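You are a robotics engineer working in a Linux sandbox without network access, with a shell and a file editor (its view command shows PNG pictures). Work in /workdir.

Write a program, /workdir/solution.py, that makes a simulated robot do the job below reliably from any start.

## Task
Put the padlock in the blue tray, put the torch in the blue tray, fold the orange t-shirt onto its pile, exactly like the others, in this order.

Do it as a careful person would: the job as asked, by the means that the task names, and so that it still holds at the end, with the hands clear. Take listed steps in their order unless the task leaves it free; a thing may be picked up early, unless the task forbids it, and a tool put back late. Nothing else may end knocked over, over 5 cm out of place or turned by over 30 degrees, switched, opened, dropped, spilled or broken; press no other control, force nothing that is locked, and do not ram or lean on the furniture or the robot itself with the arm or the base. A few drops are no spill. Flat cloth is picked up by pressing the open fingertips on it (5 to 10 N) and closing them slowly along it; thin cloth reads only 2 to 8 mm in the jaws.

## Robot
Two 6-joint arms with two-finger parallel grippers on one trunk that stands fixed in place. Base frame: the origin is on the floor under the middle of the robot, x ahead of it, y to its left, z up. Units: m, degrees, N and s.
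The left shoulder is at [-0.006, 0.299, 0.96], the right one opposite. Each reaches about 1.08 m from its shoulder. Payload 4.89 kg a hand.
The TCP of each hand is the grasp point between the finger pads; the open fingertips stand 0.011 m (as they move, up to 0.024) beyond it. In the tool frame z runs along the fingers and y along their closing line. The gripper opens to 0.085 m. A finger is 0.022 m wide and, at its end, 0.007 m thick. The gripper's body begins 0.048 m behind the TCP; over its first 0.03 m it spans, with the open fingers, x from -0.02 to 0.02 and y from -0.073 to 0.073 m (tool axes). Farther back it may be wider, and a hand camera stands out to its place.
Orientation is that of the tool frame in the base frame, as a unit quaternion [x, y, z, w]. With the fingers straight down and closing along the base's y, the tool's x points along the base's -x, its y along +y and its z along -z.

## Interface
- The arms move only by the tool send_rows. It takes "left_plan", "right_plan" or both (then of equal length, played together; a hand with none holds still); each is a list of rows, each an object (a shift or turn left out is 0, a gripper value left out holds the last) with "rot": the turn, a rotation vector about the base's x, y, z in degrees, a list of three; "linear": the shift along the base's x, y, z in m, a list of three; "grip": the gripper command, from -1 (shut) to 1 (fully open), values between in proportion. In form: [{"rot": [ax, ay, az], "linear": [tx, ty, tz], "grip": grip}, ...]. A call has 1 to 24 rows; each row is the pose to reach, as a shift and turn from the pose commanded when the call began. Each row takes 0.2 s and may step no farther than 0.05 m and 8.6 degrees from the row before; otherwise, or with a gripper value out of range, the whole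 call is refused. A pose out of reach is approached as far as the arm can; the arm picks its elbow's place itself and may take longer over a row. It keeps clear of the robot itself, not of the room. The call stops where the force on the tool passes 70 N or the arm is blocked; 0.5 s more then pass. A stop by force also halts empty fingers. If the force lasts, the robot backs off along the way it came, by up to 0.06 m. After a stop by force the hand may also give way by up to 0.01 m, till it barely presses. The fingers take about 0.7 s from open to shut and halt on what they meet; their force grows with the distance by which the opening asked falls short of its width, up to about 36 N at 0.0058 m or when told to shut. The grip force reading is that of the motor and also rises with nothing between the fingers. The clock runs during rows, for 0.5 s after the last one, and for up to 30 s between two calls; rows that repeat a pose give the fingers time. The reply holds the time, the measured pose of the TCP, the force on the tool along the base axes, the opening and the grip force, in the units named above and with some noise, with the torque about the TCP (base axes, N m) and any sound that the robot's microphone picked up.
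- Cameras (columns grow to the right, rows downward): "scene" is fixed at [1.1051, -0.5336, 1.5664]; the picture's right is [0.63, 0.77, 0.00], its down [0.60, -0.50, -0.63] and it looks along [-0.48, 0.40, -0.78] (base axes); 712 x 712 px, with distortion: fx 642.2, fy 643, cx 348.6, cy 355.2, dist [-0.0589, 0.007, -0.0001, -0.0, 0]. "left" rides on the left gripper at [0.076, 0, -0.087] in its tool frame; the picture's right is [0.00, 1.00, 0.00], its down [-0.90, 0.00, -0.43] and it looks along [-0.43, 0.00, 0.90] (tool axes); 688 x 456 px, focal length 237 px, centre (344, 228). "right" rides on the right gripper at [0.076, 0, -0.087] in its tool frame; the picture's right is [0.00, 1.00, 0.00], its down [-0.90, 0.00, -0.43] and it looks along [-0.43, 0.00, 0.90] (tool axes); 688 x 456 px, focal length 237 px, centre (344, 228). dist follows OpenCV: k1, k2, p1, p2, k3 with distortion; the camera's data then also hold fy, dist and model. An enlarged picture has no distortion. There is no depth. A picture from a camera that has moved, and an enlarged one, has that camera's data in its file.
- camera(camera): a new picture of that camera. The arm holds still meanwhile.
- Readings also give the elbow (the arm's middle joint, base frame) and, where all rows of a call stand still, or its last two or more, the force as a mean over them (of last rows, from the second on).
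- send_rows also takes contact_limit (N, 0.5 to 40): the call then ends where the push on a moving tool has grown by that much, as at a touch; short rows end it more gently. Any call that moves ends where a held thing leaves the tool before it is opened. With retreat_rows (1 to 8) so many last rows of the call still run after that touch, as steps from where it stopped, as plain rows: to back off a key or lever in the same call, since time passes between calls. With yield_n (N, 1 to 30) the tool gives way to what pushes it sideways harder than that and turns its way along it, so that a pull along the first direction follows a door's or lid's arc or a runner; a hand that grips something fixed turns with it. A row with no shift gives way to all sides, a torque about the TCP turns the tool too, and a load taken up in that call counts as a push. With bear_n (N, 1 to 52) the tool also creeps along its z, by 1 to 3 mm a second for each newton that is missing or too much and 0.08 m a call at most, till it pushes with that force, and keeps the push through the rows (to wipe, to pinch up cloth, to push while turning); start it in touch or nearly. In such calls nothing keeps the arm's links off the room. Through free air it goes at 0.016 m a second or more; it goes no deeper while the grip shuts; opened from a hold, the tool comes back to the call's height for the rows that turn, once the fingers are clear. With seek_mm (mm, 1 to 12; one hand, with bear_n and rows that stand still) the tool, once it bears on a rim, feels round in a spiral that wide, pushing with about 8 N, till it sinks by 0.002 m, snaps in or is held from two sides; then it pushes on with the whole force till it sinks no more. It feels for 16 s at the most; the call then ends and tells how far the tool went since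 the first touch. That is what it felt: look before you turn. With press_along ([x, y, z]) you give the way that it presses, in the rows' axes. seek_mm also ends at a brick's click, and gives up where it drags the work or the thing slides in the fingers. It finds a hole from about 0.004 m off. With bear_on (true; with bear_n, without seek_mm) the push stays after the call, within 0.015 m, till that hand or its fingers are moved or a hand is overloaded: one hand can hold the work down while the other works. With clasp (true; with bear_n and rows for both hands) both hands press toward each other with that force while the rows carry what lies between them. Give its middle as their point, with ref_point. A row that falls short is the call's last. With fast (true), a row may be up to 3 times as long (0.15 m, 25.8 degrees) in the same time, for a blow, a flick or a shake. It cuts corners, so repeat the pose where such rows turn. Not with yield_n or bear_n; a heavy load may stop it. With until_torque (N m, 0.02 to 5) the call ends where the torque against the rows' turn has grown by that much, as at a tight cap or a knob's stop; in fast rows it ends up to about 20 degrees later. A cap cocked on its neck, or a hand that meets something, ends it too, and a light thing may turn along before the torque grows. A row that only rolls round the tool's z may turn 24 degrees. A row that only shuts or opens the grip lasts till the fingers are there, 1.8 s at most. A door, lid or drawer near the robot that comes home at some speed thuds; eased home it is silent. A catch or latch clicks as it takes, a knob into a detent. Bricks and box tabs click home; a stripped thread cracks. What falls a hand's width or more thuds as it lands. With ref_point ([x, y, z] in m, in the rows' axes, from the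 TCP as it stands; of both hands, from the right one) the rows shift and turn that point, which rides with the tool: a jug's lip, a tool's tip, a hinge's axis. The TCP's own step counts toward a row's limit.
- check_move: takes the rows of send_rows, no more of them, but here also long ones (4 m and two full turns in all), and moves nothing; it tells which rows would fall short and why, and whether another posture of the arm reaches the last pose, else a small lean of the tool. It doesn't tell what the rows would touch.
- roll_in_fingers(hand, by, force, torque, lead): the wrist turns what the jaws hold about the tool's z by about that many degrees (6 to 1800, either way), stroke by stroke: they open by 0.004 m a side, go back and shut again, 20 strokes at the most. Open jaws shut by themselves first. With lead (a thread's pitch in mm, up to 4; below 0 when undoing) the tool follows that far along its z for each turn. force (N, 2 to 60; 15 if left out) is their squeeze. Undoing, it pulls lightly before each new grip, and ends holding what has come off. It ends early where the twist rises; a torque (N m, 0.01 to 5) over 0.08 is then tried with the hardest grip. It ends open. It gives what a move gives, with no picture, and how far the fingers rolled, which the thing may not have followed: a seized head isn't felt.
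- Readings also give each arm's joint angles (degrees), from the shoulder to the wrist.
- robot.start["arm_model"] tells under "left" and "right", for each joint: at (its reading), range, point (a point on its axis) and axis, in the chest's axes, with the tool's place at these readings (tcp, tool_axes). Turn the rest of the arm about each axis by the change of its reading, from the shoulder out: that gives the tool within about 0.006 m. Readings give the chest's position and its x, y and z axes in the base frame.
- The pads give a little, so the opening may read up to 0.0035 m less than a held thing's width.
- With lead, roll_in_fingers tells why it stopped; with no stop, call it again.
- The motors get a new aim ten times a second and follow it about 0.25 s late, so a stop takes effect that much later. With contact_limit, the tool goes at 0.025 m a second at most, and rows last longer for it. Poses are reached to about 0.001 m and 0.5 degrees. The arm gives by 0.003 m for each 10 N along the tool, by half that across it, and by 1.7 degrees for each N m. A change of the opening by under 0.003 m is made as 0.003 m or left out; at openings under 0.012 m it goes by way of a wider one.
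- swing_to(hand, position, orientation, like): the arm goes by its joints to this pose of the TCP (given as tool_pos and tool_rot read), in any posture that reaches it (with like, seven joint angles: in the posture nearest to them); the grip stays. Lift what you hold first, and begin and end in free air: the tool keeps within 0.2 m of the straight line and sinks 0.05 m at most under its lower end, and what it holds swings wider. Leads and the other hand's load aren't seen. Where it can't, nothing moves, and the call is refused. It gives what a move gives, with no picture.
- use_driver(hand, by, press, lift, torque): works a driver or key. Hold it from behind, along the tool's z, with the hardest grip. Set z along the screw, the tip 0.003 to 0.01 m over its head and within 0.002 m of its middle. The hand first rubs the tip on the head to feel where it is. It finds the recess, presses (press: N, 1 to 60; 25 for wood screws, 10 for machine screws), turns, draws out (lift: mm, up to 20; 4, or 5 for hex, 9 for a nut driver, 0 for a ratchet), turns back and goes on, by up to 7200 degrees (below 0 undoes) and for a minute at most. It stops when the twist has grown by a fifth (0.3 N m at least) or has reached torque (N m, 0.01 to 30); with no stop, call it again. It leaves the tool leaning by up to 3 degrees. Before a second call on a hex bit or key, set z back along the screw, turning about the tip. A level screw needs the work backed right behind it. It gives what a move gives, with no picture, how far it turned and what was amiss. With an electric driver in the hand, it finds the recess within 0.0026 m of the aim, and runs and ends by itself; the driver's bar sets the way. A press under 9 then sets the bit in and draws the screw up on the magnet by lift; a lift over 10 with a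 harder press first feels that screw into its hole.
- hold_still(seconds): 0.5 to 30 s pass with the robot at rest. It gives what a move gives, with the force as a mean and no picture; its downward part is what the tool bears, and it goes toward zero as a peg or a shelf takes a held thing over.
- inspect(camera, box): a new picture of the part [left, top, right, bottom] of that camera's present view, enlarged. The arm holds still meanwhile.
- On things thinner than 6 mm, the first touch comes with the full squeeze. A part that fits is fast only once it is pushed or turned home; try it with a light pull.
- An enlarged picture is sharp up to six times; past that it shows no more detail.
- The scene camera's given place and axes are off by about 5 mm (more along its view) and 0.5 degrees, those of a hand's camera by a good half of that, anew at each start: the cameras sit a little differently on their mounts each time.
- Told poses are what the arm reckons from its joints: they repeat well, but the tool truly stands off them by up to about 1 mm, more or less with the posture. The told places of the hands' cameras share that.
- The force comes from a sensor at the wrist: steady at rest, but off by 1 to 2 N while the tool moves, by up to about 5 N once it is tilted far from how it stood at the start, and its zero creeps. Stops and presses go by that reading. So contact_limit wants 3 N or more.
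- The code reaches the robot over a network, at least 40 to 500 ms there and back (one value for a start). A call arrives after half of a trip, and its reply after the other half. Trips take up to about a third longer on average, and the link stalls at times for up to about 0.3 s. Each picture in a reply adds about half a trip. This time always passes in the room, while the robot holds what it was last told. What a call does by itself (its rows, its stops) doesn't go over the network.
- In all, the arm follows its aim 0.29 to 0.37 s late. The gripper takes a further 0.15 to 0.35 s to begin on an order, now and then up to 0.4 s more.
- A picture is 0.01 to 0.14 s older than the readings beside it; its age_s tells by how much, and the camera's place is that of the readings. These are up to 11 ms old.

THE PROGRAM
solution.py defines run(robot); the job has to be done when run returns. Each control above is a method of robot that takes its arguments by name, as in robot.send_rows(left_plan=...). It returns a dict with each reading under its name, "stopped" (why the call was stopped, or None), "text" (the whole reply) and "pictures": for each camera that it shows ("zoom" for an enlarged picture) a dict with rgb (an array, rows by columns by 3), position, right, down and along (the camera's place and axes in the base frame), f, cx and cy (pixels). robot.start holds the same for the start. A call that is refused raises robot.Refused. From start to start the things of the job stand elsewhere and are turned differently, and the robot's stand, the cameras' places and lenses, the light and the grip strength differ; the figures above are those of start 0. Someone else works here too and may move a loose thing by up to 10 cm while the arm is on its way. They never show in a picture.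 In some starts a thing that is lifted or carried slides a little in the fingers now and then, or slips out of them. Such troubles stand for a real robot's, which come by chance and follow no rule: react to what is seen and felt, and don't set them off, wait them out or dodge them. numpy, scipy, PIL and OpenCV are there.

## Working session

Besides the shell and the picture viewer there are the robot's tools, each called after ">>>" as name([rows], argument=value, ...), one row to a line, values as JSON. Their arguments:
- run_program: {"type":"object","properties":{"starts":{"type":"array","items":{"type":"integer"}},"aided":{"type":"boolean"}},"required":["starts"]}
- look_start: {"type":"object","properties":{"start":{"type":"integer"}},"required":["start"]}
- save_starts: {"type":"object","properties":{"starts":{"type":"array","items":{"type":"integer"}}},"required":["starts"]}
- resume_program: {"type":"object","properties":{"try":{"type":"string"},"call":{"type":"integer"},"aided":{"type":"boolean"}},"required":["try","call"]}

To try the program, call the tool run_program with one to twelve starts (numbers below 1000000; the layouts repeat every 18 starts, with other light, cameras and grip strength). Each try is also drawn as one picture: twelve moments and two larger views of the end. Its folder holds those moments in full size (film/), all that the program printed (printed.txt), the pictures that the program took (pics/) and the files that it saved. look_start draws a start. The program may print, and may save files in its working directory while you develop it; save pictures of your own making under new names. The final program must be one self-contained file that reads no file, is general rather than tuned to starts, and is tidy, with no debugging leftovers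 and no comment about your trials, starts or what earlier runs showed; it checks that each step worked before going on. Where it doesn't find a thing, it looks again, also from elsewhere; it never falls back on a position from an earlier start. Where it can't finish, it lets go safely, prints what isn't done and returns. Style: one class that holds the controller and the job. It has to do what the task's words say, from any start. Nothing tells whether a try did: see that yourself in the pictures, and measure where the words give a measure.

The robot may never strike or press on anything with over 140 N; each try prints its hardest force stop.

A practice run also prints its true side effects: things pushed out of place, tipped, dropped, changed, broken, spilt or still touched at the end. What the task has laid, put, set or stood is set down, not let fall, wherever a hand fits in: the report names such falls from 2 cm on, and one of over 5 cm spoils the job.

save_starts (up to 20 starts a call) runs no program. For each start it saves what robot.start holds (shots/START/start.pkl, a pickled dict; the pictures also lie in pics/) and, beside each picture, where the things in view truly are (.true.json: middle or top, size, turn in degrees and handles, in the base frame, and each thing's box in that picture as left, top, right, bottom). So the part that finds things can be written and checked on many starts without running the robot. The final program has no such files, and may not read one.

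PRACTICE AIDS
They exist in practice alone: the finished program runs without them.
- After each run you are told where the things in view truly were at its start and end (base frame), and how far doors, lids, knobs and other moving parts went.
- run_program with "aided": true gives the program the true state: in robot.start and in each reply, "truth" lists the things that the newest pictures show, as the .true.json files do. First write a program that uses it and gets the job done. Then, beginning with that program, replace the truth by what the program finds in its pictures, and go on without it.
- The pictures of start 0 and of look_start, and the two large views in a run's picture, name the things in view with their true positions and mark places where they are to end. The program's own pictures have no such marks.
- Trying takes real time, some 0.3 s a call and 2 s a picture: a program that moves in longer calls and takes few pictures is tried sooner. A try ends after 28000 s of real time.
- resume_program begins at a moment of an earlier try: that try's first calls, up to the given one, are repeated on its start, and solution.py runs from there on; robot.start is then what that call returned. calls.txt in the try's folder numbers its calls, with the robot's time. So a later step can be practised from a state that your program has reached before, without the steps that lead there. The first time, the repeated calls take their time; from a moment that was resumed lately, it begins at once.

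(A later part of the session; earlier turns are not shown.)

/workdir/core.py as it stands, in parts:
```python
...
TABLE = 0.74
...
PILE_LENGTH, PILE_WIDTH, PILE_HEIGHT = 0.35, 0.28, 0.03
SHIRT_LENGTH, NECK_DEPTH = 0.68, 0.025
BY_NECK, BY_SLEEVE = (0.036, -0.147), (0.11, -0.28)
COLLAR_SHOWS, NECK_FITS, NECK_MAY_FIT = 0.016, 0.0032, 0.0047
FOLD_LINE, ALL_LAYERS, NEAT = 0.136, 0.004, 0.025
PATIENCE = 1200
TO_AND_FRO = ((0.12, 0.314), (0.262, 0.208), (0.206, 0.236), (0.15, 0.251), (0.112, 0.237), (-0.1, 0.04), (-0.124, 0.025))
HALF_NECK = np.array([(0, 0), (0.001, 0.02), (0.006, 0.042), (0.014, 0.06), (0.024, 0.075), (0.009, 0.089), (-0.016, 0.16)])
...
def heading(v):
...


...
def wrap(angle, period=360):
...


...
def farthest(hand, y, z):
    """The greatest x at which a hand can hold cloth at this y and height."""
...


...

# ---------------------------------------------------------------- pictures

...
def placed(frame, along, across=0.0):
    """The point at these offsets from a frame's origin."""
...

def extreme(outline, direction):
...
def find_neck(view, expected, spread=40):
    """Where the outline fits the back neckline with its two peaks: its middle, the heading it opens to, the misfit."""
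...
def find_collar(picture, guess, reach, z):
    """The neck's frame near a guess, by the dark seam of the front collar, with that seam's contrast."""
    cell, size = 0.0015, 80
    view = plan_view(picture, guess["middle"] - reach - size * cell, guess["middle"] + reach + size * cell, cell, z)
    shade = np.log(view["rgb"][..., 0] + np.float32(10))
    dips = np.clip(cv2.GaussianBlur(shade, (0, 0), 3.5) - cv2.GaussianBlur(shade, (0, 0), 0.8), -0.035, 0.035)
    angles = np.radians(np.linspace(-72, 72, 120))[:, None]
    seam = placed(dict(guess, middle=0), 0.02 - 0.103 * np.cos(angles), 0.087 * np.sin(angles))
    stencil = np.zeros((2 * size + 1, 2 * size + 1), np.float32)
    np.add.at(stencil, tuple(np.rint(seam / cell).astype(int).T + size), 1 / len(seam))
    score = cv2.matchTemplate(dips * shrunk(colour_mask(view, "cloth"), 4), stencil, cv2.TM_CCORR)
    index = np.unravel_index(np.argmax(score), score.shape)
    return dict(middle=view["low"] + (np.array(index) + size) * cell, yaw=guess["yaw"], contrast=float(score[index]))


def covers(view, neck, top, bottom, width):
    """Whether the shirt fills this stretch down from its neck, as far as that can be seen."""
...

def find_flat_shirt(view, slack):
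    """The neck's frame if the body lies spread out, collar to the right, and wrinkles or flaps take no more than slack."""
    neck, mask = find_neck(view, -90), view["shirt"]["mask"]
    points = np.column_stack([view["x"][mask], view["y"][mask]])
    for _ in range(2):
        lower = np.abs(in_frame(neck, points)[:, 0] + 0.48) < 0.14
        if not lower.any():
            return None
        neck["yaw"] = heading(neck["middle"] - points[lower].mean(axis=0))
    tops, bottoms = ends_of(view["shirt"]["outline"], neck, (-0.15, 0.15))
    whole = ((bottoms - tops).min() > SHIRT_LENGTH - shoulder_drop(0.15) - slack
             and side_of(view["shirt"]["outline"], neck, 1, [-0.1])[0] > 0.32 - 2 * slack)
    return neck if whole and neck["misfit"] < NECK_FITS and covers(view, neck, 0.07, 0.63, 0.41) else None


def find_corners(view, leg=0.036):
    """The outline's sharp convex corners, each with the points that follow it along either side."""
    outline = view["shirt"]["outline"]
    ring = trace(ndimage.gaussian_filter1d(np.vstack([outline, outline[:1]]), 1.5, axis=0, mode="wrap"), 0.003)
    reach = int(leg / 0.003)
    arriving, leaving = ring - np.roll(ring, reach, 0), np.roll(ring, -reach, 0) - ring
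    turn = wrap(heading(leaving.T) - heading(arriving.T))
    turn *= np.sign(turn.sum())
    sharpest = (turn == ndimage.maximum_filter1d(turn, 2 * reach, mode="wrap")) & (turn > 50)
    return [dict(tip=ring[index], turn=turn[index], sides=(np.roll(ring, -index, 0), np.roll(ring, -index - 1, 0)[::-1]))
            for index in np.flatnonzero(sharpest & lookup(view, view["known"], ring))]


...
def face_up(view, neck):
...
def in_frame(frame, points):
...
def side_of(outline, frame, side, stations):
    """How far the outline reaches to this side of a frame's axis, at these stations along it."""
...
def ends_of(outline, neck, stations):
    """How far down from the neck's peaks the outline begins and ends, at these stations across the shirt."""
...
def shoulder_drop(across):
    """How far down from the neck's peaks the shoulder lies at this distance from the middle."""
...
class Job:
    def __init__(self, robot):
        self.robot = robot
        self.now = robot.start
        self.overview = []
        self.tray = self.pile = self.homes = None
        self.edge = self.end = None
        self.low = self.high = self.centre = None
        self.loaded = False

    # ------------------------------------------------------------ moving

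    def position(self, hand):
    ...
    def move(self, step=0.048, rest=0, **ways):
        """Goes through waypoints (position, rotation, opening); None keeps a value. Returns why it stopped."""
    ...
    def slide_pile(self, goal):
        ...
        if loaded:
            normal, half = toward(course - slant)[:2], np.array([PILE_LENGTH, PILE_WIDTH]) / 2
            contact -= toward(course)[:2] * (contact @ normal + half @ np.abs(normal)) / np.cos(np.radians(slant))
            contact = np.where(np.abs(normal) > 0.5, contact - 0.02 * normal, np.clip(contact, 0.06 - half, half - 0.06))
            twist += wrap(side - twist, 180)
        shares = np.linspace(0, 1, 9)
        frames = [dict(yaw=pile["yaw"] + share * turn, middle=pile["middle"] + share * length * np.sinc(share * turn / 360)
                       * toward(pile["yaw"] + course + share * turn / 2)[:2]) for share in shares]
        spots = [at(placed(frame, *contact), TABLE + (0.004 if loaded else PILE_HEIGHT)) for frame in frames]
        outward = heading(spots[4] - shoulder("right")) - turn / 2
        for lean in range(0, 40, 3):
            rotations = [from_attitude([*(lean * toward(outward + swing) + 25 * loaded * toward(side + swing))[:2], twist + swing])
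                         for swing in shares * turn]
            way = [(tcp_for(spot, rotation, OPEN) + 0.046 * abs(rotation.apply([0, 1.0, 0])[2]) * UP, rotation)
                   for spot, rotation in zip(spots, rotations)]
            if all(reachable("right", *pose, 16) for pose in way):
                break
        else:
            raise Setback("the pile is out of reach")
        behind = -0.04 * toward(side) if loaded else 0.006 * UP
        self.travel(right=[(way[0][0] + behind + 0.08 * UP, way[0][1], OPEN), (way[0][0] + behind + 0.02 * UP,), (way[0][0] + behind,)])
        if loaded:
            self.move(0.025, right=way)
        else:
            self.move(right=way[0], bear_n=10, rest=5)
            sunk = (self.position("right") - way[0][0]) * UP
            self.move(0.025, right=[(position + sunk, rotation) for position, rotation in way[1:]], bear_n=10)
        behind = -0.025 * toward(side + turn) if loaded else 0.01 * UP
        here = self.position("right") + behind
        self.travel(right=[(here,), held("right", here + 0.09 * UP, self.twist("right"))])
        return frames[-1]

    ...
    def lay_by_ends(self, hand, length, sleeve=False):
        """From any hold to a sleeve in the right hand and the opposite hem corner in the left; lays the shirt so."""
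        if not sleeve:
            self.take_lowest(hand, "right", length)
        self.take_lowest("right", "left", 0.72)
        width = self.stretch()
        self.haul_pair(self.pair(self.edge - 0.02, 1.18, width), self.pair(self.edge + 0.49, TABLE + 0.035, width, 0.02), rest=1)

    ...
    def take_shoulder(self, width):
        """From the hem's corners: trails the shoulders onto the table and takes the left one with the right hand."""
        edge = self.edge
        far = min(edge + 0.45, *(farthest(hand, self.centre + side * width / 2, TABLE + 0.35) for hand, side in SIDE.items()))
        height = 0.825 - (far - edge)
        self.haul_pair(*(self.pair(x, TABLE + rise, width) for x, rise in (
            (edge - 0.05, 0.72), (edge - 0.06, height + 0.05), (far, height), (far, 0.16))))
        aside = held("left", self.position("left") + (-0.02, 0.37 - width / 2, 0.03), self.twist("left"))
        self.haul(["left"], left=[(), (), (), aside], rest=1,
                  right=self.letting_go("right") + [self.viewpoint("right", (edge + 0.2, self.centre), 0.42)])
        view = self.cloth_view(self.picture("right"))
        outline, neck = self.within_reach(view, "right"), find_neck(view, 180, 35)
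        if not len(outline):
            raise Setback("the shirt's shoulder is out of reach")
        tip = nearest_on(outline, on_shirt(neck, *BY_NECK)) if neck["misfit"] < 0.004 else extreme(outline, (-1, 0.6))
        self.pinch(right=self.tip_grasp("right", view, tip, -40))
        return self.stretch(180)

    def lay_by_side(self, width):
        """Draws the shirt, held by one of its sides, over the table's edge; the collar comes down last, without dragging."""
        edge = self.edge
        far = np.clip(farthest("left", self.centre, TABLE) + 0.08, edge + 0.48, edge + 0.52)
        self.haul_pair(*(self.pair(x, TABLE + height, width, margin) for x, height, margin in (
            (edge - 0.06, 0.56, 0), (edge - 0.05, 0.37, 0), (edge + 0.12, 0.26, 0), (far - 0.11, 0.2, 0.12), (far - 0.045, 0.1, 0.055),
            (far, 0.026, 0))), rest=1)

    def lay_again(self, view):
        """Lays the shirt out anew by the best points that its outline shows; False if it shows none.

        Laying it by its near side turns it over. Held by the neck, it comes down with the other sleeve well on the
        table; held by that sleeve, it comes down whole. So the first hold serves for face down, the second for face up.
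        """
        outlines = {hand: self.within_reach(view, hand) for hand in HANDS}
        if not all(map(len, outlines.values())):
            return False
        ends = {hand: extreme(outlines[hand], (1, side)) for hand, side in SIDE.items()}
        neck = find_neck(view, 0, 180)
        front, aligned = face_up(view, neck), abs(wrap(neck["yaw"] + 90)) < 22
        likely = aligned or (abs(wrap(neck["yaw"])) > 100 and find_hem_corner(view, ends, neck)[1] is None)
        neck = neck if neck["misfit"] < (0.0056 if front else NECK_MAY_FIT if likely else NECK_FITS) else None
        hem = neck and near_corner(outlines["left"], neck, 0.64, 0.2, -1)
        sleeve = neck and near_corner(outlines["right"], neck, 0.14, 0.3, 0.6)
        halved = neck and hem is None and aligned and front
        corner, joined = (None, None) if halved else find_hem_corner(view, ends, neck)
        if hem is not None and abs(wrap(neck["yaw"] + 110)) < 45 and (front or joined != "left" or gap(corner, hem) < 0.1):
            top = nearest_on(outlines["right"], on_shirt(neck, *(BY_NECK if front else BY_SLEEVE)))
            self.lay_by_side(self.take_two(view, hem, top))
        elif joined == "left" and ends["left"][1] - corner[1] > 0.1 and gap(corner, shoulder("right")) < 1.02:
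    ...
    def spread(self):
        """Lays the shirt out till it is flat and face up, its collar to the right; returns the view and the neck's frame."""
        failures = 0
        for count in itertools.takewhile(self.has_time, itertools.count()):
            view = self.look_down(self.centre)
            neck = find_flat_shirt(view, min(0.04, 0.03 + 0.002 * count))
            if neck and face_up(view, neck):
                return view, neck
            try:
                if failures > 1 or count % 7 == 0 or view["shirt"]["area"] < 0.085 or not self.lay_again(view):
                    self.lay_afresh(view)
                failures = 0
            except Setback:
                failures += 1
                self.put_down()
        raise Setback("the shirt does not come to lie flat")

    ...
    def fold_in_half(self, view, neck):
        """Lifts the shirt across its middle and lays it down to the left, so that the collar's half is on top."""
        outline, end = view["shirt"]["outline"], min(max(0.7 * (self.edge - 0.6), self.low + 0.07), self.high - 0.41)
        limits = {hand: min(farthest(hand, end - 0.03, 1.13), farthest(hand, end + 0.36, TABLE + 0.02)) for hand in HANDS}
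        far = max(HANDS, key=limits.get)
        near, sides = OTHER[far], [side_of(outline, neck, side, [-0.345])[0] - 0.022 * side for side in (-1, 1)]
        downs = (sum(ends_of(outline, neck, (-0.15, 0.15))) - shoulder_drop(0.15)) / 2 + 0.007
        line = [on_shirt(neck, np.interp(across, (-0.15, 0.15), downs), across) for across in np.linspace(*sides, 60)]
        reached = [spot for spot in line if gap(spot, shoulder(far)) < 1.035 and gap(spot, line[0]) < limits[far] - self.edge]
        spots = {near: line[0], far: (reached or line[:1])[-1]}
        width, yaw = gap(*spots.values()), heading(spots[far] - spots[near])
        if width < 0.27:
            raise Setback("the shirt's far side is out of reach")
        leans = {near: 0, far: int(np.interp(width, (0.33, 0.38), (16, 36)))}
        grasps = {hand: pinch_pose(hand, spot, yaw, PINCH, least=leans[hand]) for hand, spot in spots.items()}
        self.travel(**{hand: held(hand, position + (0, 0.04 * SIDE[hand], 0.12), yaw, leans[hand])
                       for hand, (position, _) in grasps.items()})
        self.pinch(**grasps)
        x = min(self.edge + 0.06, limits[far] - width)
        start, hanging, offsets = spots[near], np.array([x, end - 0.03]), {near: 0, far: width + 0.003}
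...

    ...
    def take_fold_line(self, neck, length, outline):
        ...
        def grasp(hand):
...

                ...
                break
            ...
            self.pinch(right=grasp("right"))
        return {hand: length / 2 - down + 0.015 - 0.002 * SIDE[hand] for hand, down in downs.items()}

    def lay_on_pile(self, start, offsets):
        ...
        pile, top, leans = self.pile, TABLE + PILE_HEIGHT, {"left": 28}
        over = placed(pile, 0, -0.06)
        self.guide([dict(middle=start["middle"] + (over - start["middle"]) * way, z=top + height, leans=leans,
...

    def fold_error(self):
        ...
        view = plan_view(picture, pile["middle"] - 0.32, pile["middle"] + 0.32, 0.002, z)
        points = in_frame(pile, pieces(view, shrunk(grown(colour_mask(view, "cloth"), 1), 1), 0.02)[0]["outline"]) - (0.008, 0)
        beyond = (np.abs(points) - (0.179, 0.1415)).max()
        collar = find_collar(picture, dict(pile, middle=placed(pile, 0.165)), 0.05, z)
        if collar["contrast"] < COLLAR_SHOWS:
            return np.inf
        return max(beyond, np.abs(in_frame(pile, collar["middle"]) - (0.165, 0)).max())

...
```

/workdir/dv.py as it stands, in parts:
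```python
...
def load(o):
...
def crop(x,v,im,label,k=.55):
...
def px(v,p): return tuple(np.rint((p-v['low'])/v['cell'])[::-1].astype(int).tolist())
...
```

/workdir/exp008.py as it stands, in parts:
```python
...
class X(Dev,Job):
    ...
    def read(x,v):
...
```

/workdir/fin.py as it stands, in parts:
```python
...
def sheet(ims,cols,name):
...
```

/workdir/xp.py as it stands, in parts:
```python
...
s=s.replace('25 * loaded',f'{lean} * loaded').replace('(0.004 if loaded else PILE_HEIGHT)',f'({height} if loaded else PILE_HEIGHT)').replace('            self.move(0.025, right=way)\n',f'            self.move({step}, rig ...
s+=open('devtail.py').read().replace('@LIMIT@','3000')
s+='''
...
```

>>> resume_program(try="015_start244", call=123, aided=true)

```text
start 244: the program ran to its end; ended at 300 s after 21 calls; force stops 0; side effects: crew tray was pushed out of place; crew pile was pushed out of place; picture: runs/018_start244/film.png
truly, at the start (base frame, m): padlock middle [0.601, 0.542, 0.749], turned -1.0 degrees; blue tray inside top [0.65, 0.294, 0.744], turned 90.0 degrees; torch middle [0.513, 0.304, 0.754], turned -10.0 degrees; orange t-shirt middle [0.771, -0.095, 0.781], its own corners (two of the hem, then the upper outer ends) [[0.659, -0.007, 0.742], [0.778, -0.078, 0.741], [0.664, -0.138, 0.743], [0.734, 0.003, 0.741]], the middle of its top edge [0.9, -0.153, 0.749], 13% lying open; blue tray middle [0.65, 0.294, 0.757], turned 90.0 degrees
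truly, at the end (base frame, m): padlock middle [0.651, 0.618, 0.753], turned -90.0 degrees; blue tray inside top [0.65, 0.587, 0.744], turned 90.0 degrees; torch middle [0.65, 0.551, 0.758], turned -91.0 degrees; orange t-shirt middle [0.769, -0.618, 0.791], its own corners (two of the hem, then the upper outer ends) [[0.935, -0.626, 0.781], [0.913, -0.703, 0.783], [0.796, -0.574, 0.789], [0.813, -0.668, 0.78]], the middle of its top edge [0.938, -0.651, 0.795], 27% lying open; folded orange t-shirt middle [0.781, -0.603, 0.769], turned -100.0 degrees; folded orange t-shirt middle [0.784, -0.609, 0.749], turned -102.0 degrees
```

```bash
cd /workdir; d=$(ls -d runs/*_start244 | tail -1); echo $d; python3 tr.py $d; grep "slide_pile" $d/log.txt | cut -c1-160
```

```text
runs/018_start244
0 [ 0.691 -0.373] -12.0 bot [3, -5] -14.0 shirt [-9, -6] [[150, 133], [-161, 123], [-168, -127], [154, -143]] neck [164, -7]
1 [ 0.685 -0.478] -12.0 bot [4, -4] -14.0 shirt [-9, -12] [[150, 127], [-161, 116], [-168, -134], [155, -149]] neck [164, -13]
2 [ 0.789 -0.492] -9.0 bot [5, -7] -11.0 shirt [-8, -12] [[150, 126], [-160, 117], [-168, -133], [154, -150]] neck [164, -13]
3 [ 0.781 -0.603] -10.0 bot [4, -5] -12.0 shirt [-9, -17] [[150, 120], [-160, 113], [-170, -137], [153, -156]] neck [163, -20]
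[    7] t=268.9 slide_pile n=5 | r [0.696, -0.186, 0.754] F[0.2, -0.5, 0.1] w85.1
[   69] t=273.9 slide_pile n=21 | r [0.688, -0.325, 0.755] F[0.0, 2.2, 1.4] w85.1
[   71] t=275.2 slide_pile n=2 | r [0.693, -0.302, 0.843] F[0.8, -1.3, -0.3] w85.1
[   79] t=279.7 slide_pile n=7 | r [0.458, -0.439, 0.754] F[-0.3, 0.1, -0.3] w85.1
[  114] t=283.1 slide_pile n=13 | r [0.588, -0.467, 0.754] F[-1.7, 0.3, 0.0] w85.1
[  117] t=284.4 slide_pile n=2 | r [0.564, -0.462, 0.843] F[0.3, -0.8, -0.9] w85.1
[  124] t=290.0 slide_pile n=11 | r [0.792, -0.312, 0.754] F[0.4, -0.2, -0.4] w85.1
[  171] t=295.1 slide_pile n=21 | r [0.785, -0.451, 0.754] F[-0.2, 1.3, -0.3] w85.1
[  174] t=296.4 slide_pile n=2 | r [0.789, -0.427, 0.844] F[0.2, -0.4, 0.0] w85.1
```

```bash
cd /workdir; sed -i "s/^s+=open('devtail.py')/s=s.replace('shares = np.linspace(0, 1, 9)','shares = np.linspace(0, 1, int(length \/ 0.035) + 2)').replace('spots[4]','spots[len(spots) \/\/ 2]')\ns+=open('devtail.py')/" xp.py; python3 xp.py 10 0.0015 0.04 0; grep -n "shares = np\|spots\[len" solution.py; python3 -c "import solution"
```

```text
929:        shares = np.linspace(0, 1, int(length / 0.035) + 2)
933:        outward = heading(spots[len(spots) // 2] - shoulder("right")) - turn / 2
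```

>>> resume_program(try="015_start244", call=123, aided=true)

```text
start 244: the program ran to its end; ended at 292 s after 21 calls; force stops 0; side effects: crew tray was pushed out of place; crew pile was pushed out of place; picture: runs/019_start244/film.png
truly, at the start (base frame, m): padlock middle [0.601, 0.542, 0.749], turned -1.0 degrees; blue tray inside top [0.65, 0.294, 0.744], turned 90.0 degrees; torch middle [0.513, 0.304, 0.754], turned -10.0 degrees; orange t-shirt middle [0.771, -0.095, 0.781], its own corners (two of the hem, then the upper outer ends) [[0.659, -0.007, 0.742], [0.778, -0.078, 0.741], [0.664, -0.138, 0.743], [0.734, 0.003, 0.741]], the middle of its top edge [0.9, -0.153, 0.749], 13% lying open; blue tray middle [0.65, 0.294, 0.757], turned 90.0 degrees
truly, at the end (base frame, m): padlock middle [0.651, 0.618, 0.753], turned -90.0 degrees; blue tray inside top [0.65, 0.587, 0.744], turned 90.0 degrees; torch middle [0.65, 0.551, 0.758], turned -91.0 degrees; orange t-shirt middle [0.778, -0.602, 0.791], its own corners (two of the hem, then the upper outer ends) [[0.944, -0.606, 0.781], [0.924, -0.682, 0.781], [0.804, -0.558, 0.789], [0.824, -0.652, 0.78]], the middle of its top edge [0.949, -0.628, 0.793], 27% lying open; folded orange t-shirt middle [0.788, -0.598, 0.769], turned -98.0 degrees; folded orange t-shirt middle [0.793, -0.605, 0.749], turned -100.0 degrees
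```

```bash
cd /workdir; d=$(ls -d runs/*_start244 | tail -1); echo $d; python3 tr.py $d; grep "slide_pile" $d/log.txt | cut -c1-160
```

```text
runs/019_start244
0 [ 0.691 -0.373] -12.0 bot [3, -5] -14.0 shirt [-9, -6] [[150, 133], [-161, 123], [-168, -127], [154, -143]] neck [164, -7]
1 [ 0.688 -0.48 ] -11.0 bot [3, -4] -14.0 shirt [-10, -6] [[150, 131], [-162, 124], [-171, -126], [152, -145]] neck [163, -9]
2 [ 0.791 -0.493] -8.0 bot [5, -7] -10.0 shirt [-9, -5] [[150, 131], [-161, 124], [-170, -126], [154, -144]] neck [164, -8]
3 [ 0.788 -0.598] -8.0 bot [6, -6] -10.0 shirt [-9, -5] [[150, 131], [-161, 124], [-169, -126], [154, -143]] neck [164, -7]
[    6] t=268.9 slide_pile n=5 | r [0.696, -0.187, 0.754] F[0.3, -0.5, 0.0] w85.1
[   33] t=270.7 slide_pile n=5 | r [0.688, -0.326, 0.754] F[1.2, 1.7, -0.4] w85.1
[   38] t=272.1 slide_pile n=2 | r [0.693, -0.301, 0.844] F[0.9, -0.6, -0.4] w85.1
[   46] t=276.6 slide_pile n=7 | r [0.461, -0.437, 0.754] F[0.3, -0.2, -0.5] w85.1
[   75] t=278.4 slide_pile n=5 | r [0.592, -0.465, 0.753] F[-2.3, -0.7, 1.0] w85.1
[   81] t=279.7 slide_pile n=2 | r [0.567, -0.46, 0.842] F[-0.2, 0.0, -0.4] w85.1
[   90] t=285.3 slide_pile n=11 | r [0.795, -0.306, 0.753] F[-0.4, -0.4, 0.1] w85.1
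[  109] t=286.9 slide_pile n=4 | r [0.789, -0.445, 0.753] F[-0.8, 3.0, 2.1] w85.1
[  114] t=288.3 slide_pile n=2 | r [0.792, -0.42, 0.843] F[0.5, -1.1, 0.1] w85.1
```

```bash
cd /workdir; python3 - <<'E'
s=open('core.py').read()
s=s.replace('25 * loaded * toward','10 * loaded * toward').replace('(0.004 if loaded else PILE_HEIGHT)','(0.002 if loaded else PILE_HEIGHT)')
s=s.replace('shares = np.linspace(0, 1, 9)\n        frames','shares = np.linspace(0, 1, int(length / 0.035) + 2 if loaded else 9)\n        frames').replace('spots[4]','spots[len(spots) // 2]')
s=s.replace('            self.move(0.025, right=way)\n','            self.move(0.042, right=way)\n')
s=s.replace('TO_AND_FRO = ((0.12, 0.314), (0.262, 0.208), (0.206, 0.236), (0.15, 0.251), (0.112, 0.237), (-0.1, 0.04), (-0.124, 0.025))',
 'TO_AND_FRO = ((0.124, 0.314), (0.266, 0.208), (0.21, 0.236), (0.154, 0.251), (0.116, 0.237), (-0.096, 0.04), (-0.12, 0.025))')
s=s.replace('over = placed(pile, 0, -0.06)','over = placed(pile, 0, -0.056)')
s=s.replace('length / 2 - down + 0.015 -','length / 2 - down + 0.01 -').replace('["outline"]) - (0.008, 0)','["outline"]) - (0.003, 0)').replace('placed(pile, 0.165)','placed(pile, 0.16)').replace('- (0.165, 0))','- (0.16, 0))')
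open('core.py','w').write(s)
E
diff core.py core_015.py | grep -c '^<'; python3 ds.py 013 014 015
cat > fc2.py <<'E'
from dv import *
import core
def collar(v):
    o=v['shirt']['outline']; m=v['shirt']['mask']; right=extreme(o,(0,-1))
    c=np.array([v['x'][m].mean(),v['y'][m].mean()])
    best=max((find_collar(v['pictures']['right'],dict(middle=np.array([c[0],right[1]+.03]),yaw=y),.1,TABLE+.005) for y in (-108,-99,-90,-81)),key=lambda k:k['contrast'])
    return best
out=[]
for i,o in enumerate([o for o in D if o['kind'] in('lay_by_side','hemside')]):
    x,v=load(o); k=find_neck(v,0,180); c0=find_collar(v['pictures']['right'],k,.025,.745)['contrast']; c=collar(v)
    t=ends_of(v['shirt']['outline'],c,(-.076,-.04,0))[0]
    im=v['rgb'].copy(); im[~v['seen']]//=3
    cv2.line(im,px(v,k['middle']),px(v,placed(k,.05)),(0,255,255),2); cv2.line(im,px(v,c['middle']),px(v,placed(c,.05)),(0,255,0),2)
    im=crop(x,v,im,f"{o['s']}-{o['n']} {c0*1e3:.0f} {c['contrast']*1e3:.0f}",.5); cv2.putText(im,' '.join('%.0f'%(1e3*a) for a in t)+f" y{c['yaw']}",(4,im.shape[0]-3),0,.42,(255,255,0),1)
    out.append((c['contrast'],im))
out.sort(key=lambda e:-e[0]); print(len(out),[round(e[0]*1e3) for e in out])
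sheet([e[1] for e in out[:100]],10,'g')
E
python3 fc2.py
```

```text
11
Counter({('015', 'lay_by_side'): 63, ('013', 'lay_by_side'): 59, ('014', 'lay_by_side'): 33, ('014', 'lay_by_ends'): 31, ('015', 'lay_by_ends'): 30, ('013', 'lay_by_ends'): 20, ('014', 'put_down'): 12, ('014', 'hemside'): 11, ('015', 'hemside'): 7, ('015', 'put_down'): 2, ('013', 'put_down'): 1})
173 [31, 31, 31, 30, 30, 30, 29, 29, 29, 29, 29, 28, 28, 28, 28, 28, 28, 28, 27, 27, 27, 27, 27, 27, 27, 27, 26, 26, 26, 26, 26, 26, 26, 26, 26, 26, 25, 25, 25, 25, 25, 25, 25, 24, 24, 24, 24, 24, 24, 24, 24, 24, 23, 23, 23, 23, 23, 22, 21, 21, 20, 19, 19, 18, 17, 17, 16, 16, 16, 16, 16, 16, 16, 16, 16, 15, 15, 15, 15, 15, 15, 15, 15, 15, 14, 14, 14, 14, 14, 14, 14, 14, 14, 14, 14, 14, 14, 14, 14, 13, 13, 13, 13, 13, 13, 13, 13, 13, 13, 13, 13, 13, 13, 13, 13, 13, 13, 13, 12, 12, 12, 12, 12, 12, 12, 12, 12, 12, 12, 12, 12, 12, 12, 12, 12, 12, 12, 12, 11, 11, 11, 11, 11, 11, 11, 11, 11, 11, 11, 11, 11, 10, 10, 10, 10, 10, 10, 10, 10, 10, 10, 9, 9, 9, 9, 9, 8, 8, 8, 8, 8, 7, 7]
```

View /workdir/view/g.png

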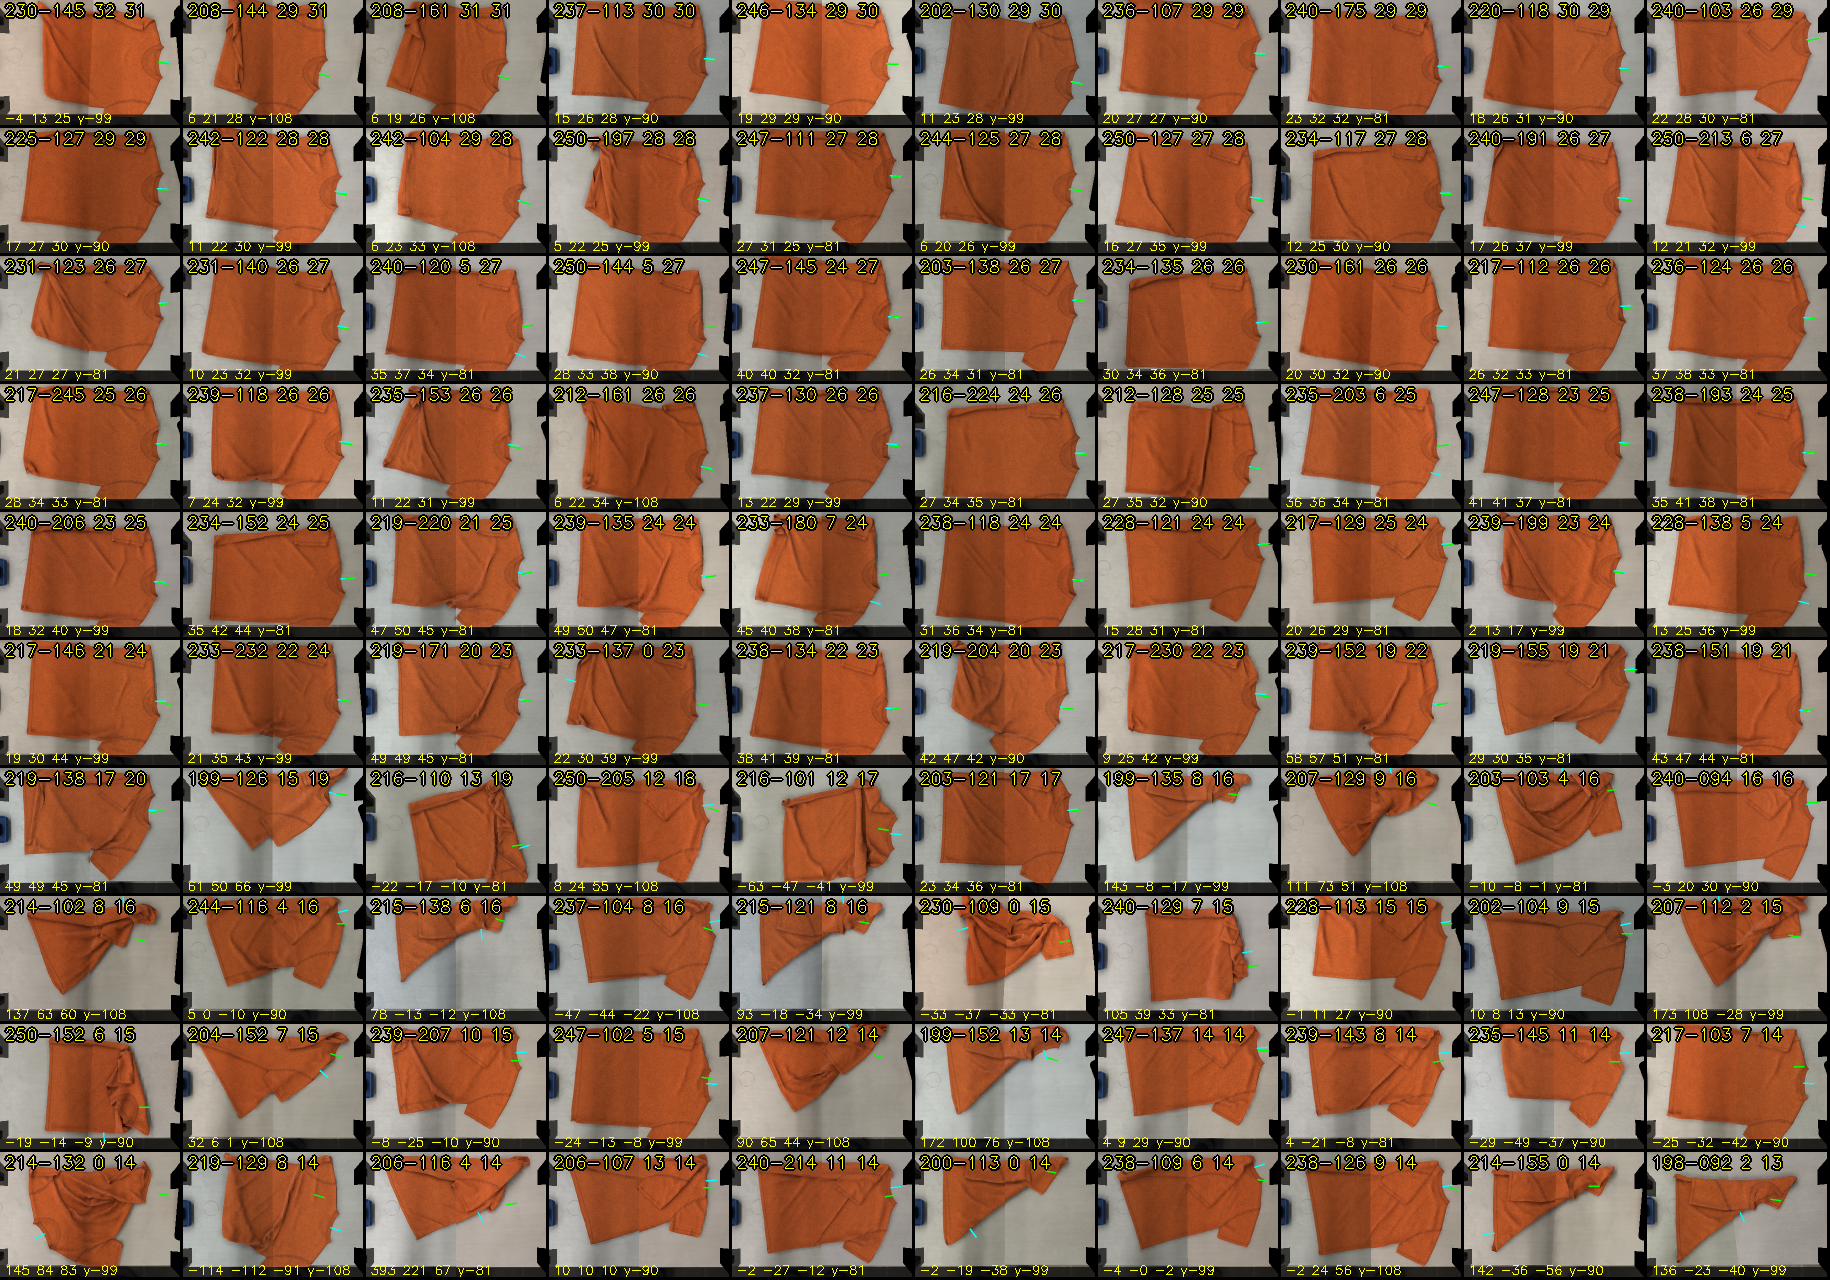

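```bash
cd /workdir; python3 - <<'E'
s=open('core.py').read()
a=s.index('def find_flat_shirt'); b=s.index('def find_corners')
s=s[:a]+'''def find_front(view):
    """The neck's frame if the seam of the front collar shows at the shirt's right end, else None."""
    mask = view["shirt"]["mask"]
    points = np.column_stack([view["x"][mask], view["y"][mask]])
    guess = np.array([points[:, 0].mean(), points[:, 1].min() + 0.03])
    neck = max((find_collar(view["pictures"]["right"], dict(middle=guess, yaw=yaw), 0.1, TABLE + 0.005)
                for yaw in (-105, -95, -85)), key=lambda neck: neck["contrast"])
    for _ in range(2):
        lower = np.abs(in_frame(neck, points)[:, 0] + 0.48) < 0.14
        if lower.any():
            neck["yaw"] = heading(neck["middle"] - points[lower].mean(axis=0))
    return neck if neck["contrast"] > COLLAR_IS_PLAIN else None


def lies_flat(view, neck, slack):
    """Whether the body lies spread out below this neck, with no more than slack lost in wrinkles or flaps."""
    outline = view["shirt"]["outline"]
    tops, bottoms = ends_of(outline, neck, (-0.15, 0.15))
    lost = SHIRT_LENGTH - shoulder_drop(0.15) - (bottoms - tops) - (0, TUCK / 2)
    return (lost.max() < slack and side_of(outline, neck, 1, [-0.11])[0] > 0.29 - 1.5 * slack
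            and covers(view, neck, 0.08, 0.63, 0.41))


'''+s[b:]
s=s.replace('COLLAR_SHOWS, NECK_FITS, NECK_MAY_FIT = 0.016, 0.0032, 0.0047','COLLAR_SHOWS, COLLAR_IS_PLAIN = 0.0168, 0.02\nNECK_FITS, NECK_MAY_FIT, TUCK = 0.0032, 0.0047, 0.02')
s=s.replace('''    def lay_again(self, view):''','''    def lay_again(self, view, collar):''')
s=s.replace('''        neck = find_neck(view, 0, 180)
        front, aligned''','''        neck = find_neck(view, 0, 180)
        if collar and neck["misfit"] > NECK_FITS and abs(wrap(collar["yaw"] + 90)) < 22:
            neck = dict(collar, misfit=0)
        front, aligned''')
s=s.replace('''            neck = find_flat_shirt(view, min(0.04, 0.03 + 0.002 * count))
            if neck and face_up(view, neck):
                return view, neck
            try:
                if failures > 1 or count % 7 == 0 or view["shirt"]["area"] < 0.085 or not self.lay_again(view):
''','''            neck = find_front(view)
            if neck and lies_flat(view, neck, min(0.035, 0.02 + 0.001 * count)):
                return view, neck
            try:
                if failures > 1 or self.turns > 4 or view["shirt"]["area"] < 0.085 or not self.lay_again(view, neck):
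''')
s=s.replace('''        self.loaded = False

    # ------------------------------------------------------------ moving''','''        self.loaded = False
        self.turns = 0

    # ------------------------------------------------------------ moving''')
s=s.replace('''        if not sleeve:
            self.take_lowest''','''        self.turns = 0
        if not sleeve:
            self.take_lowest''')
s=s.replace('''        edge = self.edge
        far = np.clip(farthest("left", self.centre, TABLE)''','''        edge = self.edge
        self.turns += 1
        far = np.clip(farthest("left", self.centre, TABLE)''')
s=s.replace('''        downs = (sum(ends_of(outline, neck, (-0.15, 0.15))) - shoulder_drop(0.15)) / 2 + 0.007
''','''        tops, bottoms = ends_of(outline, neck, (-0.15, 0.15))
        tops[1] -= np.clip(-np.diff(bottoms - tops)[0] - 0.005, 0, TUCK)
        downs = (tops + bottoms - shoulder_drop(0.15)) / 2 + 0.007
''')
open('core.py','w').write(s)
E
cat > fc3.py <<'E'
from dv import *
out=[]
for o in D:
    x,v=load(o); c=find_front(v)
    if not c: continue
    t,b=ends_of(v['shirt']['outline'],c,(-.15,.15)); L=(b-t)*1e3; u=side_of(v['shirt']['outline'],c,1,[-.11])[0]*1e3
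    need=next((s for s in np.arange(.01,.06,.001) if lies_flat(v,c,s)),.099)
    im=v['rgb'].copy(); im[~v['seen']]//=3
    cv2.line(im,px(v,c['middle']),px(v,placed(c,-.6)),(0,255,0),1)
    im=crop(x,v,im,f"{o['s']}-{o['n']} {need*1e3:.0f}",.62); cv2.putText(im,f"{L[0]:.0f} {L[1]:.0f} u{u:.0f} {'' if covers(v,c,.08,.63,.41) else 'NC'}",(4,im.shape[0]-3),0,.42,(255,255,0),1)
    out.append((need,im))
out.sort(key=lambda e:e[0]); print(len(out)); sheet([e[1] for e in out],8,'g')
E
python3 fc3.py
```

```text
81
```

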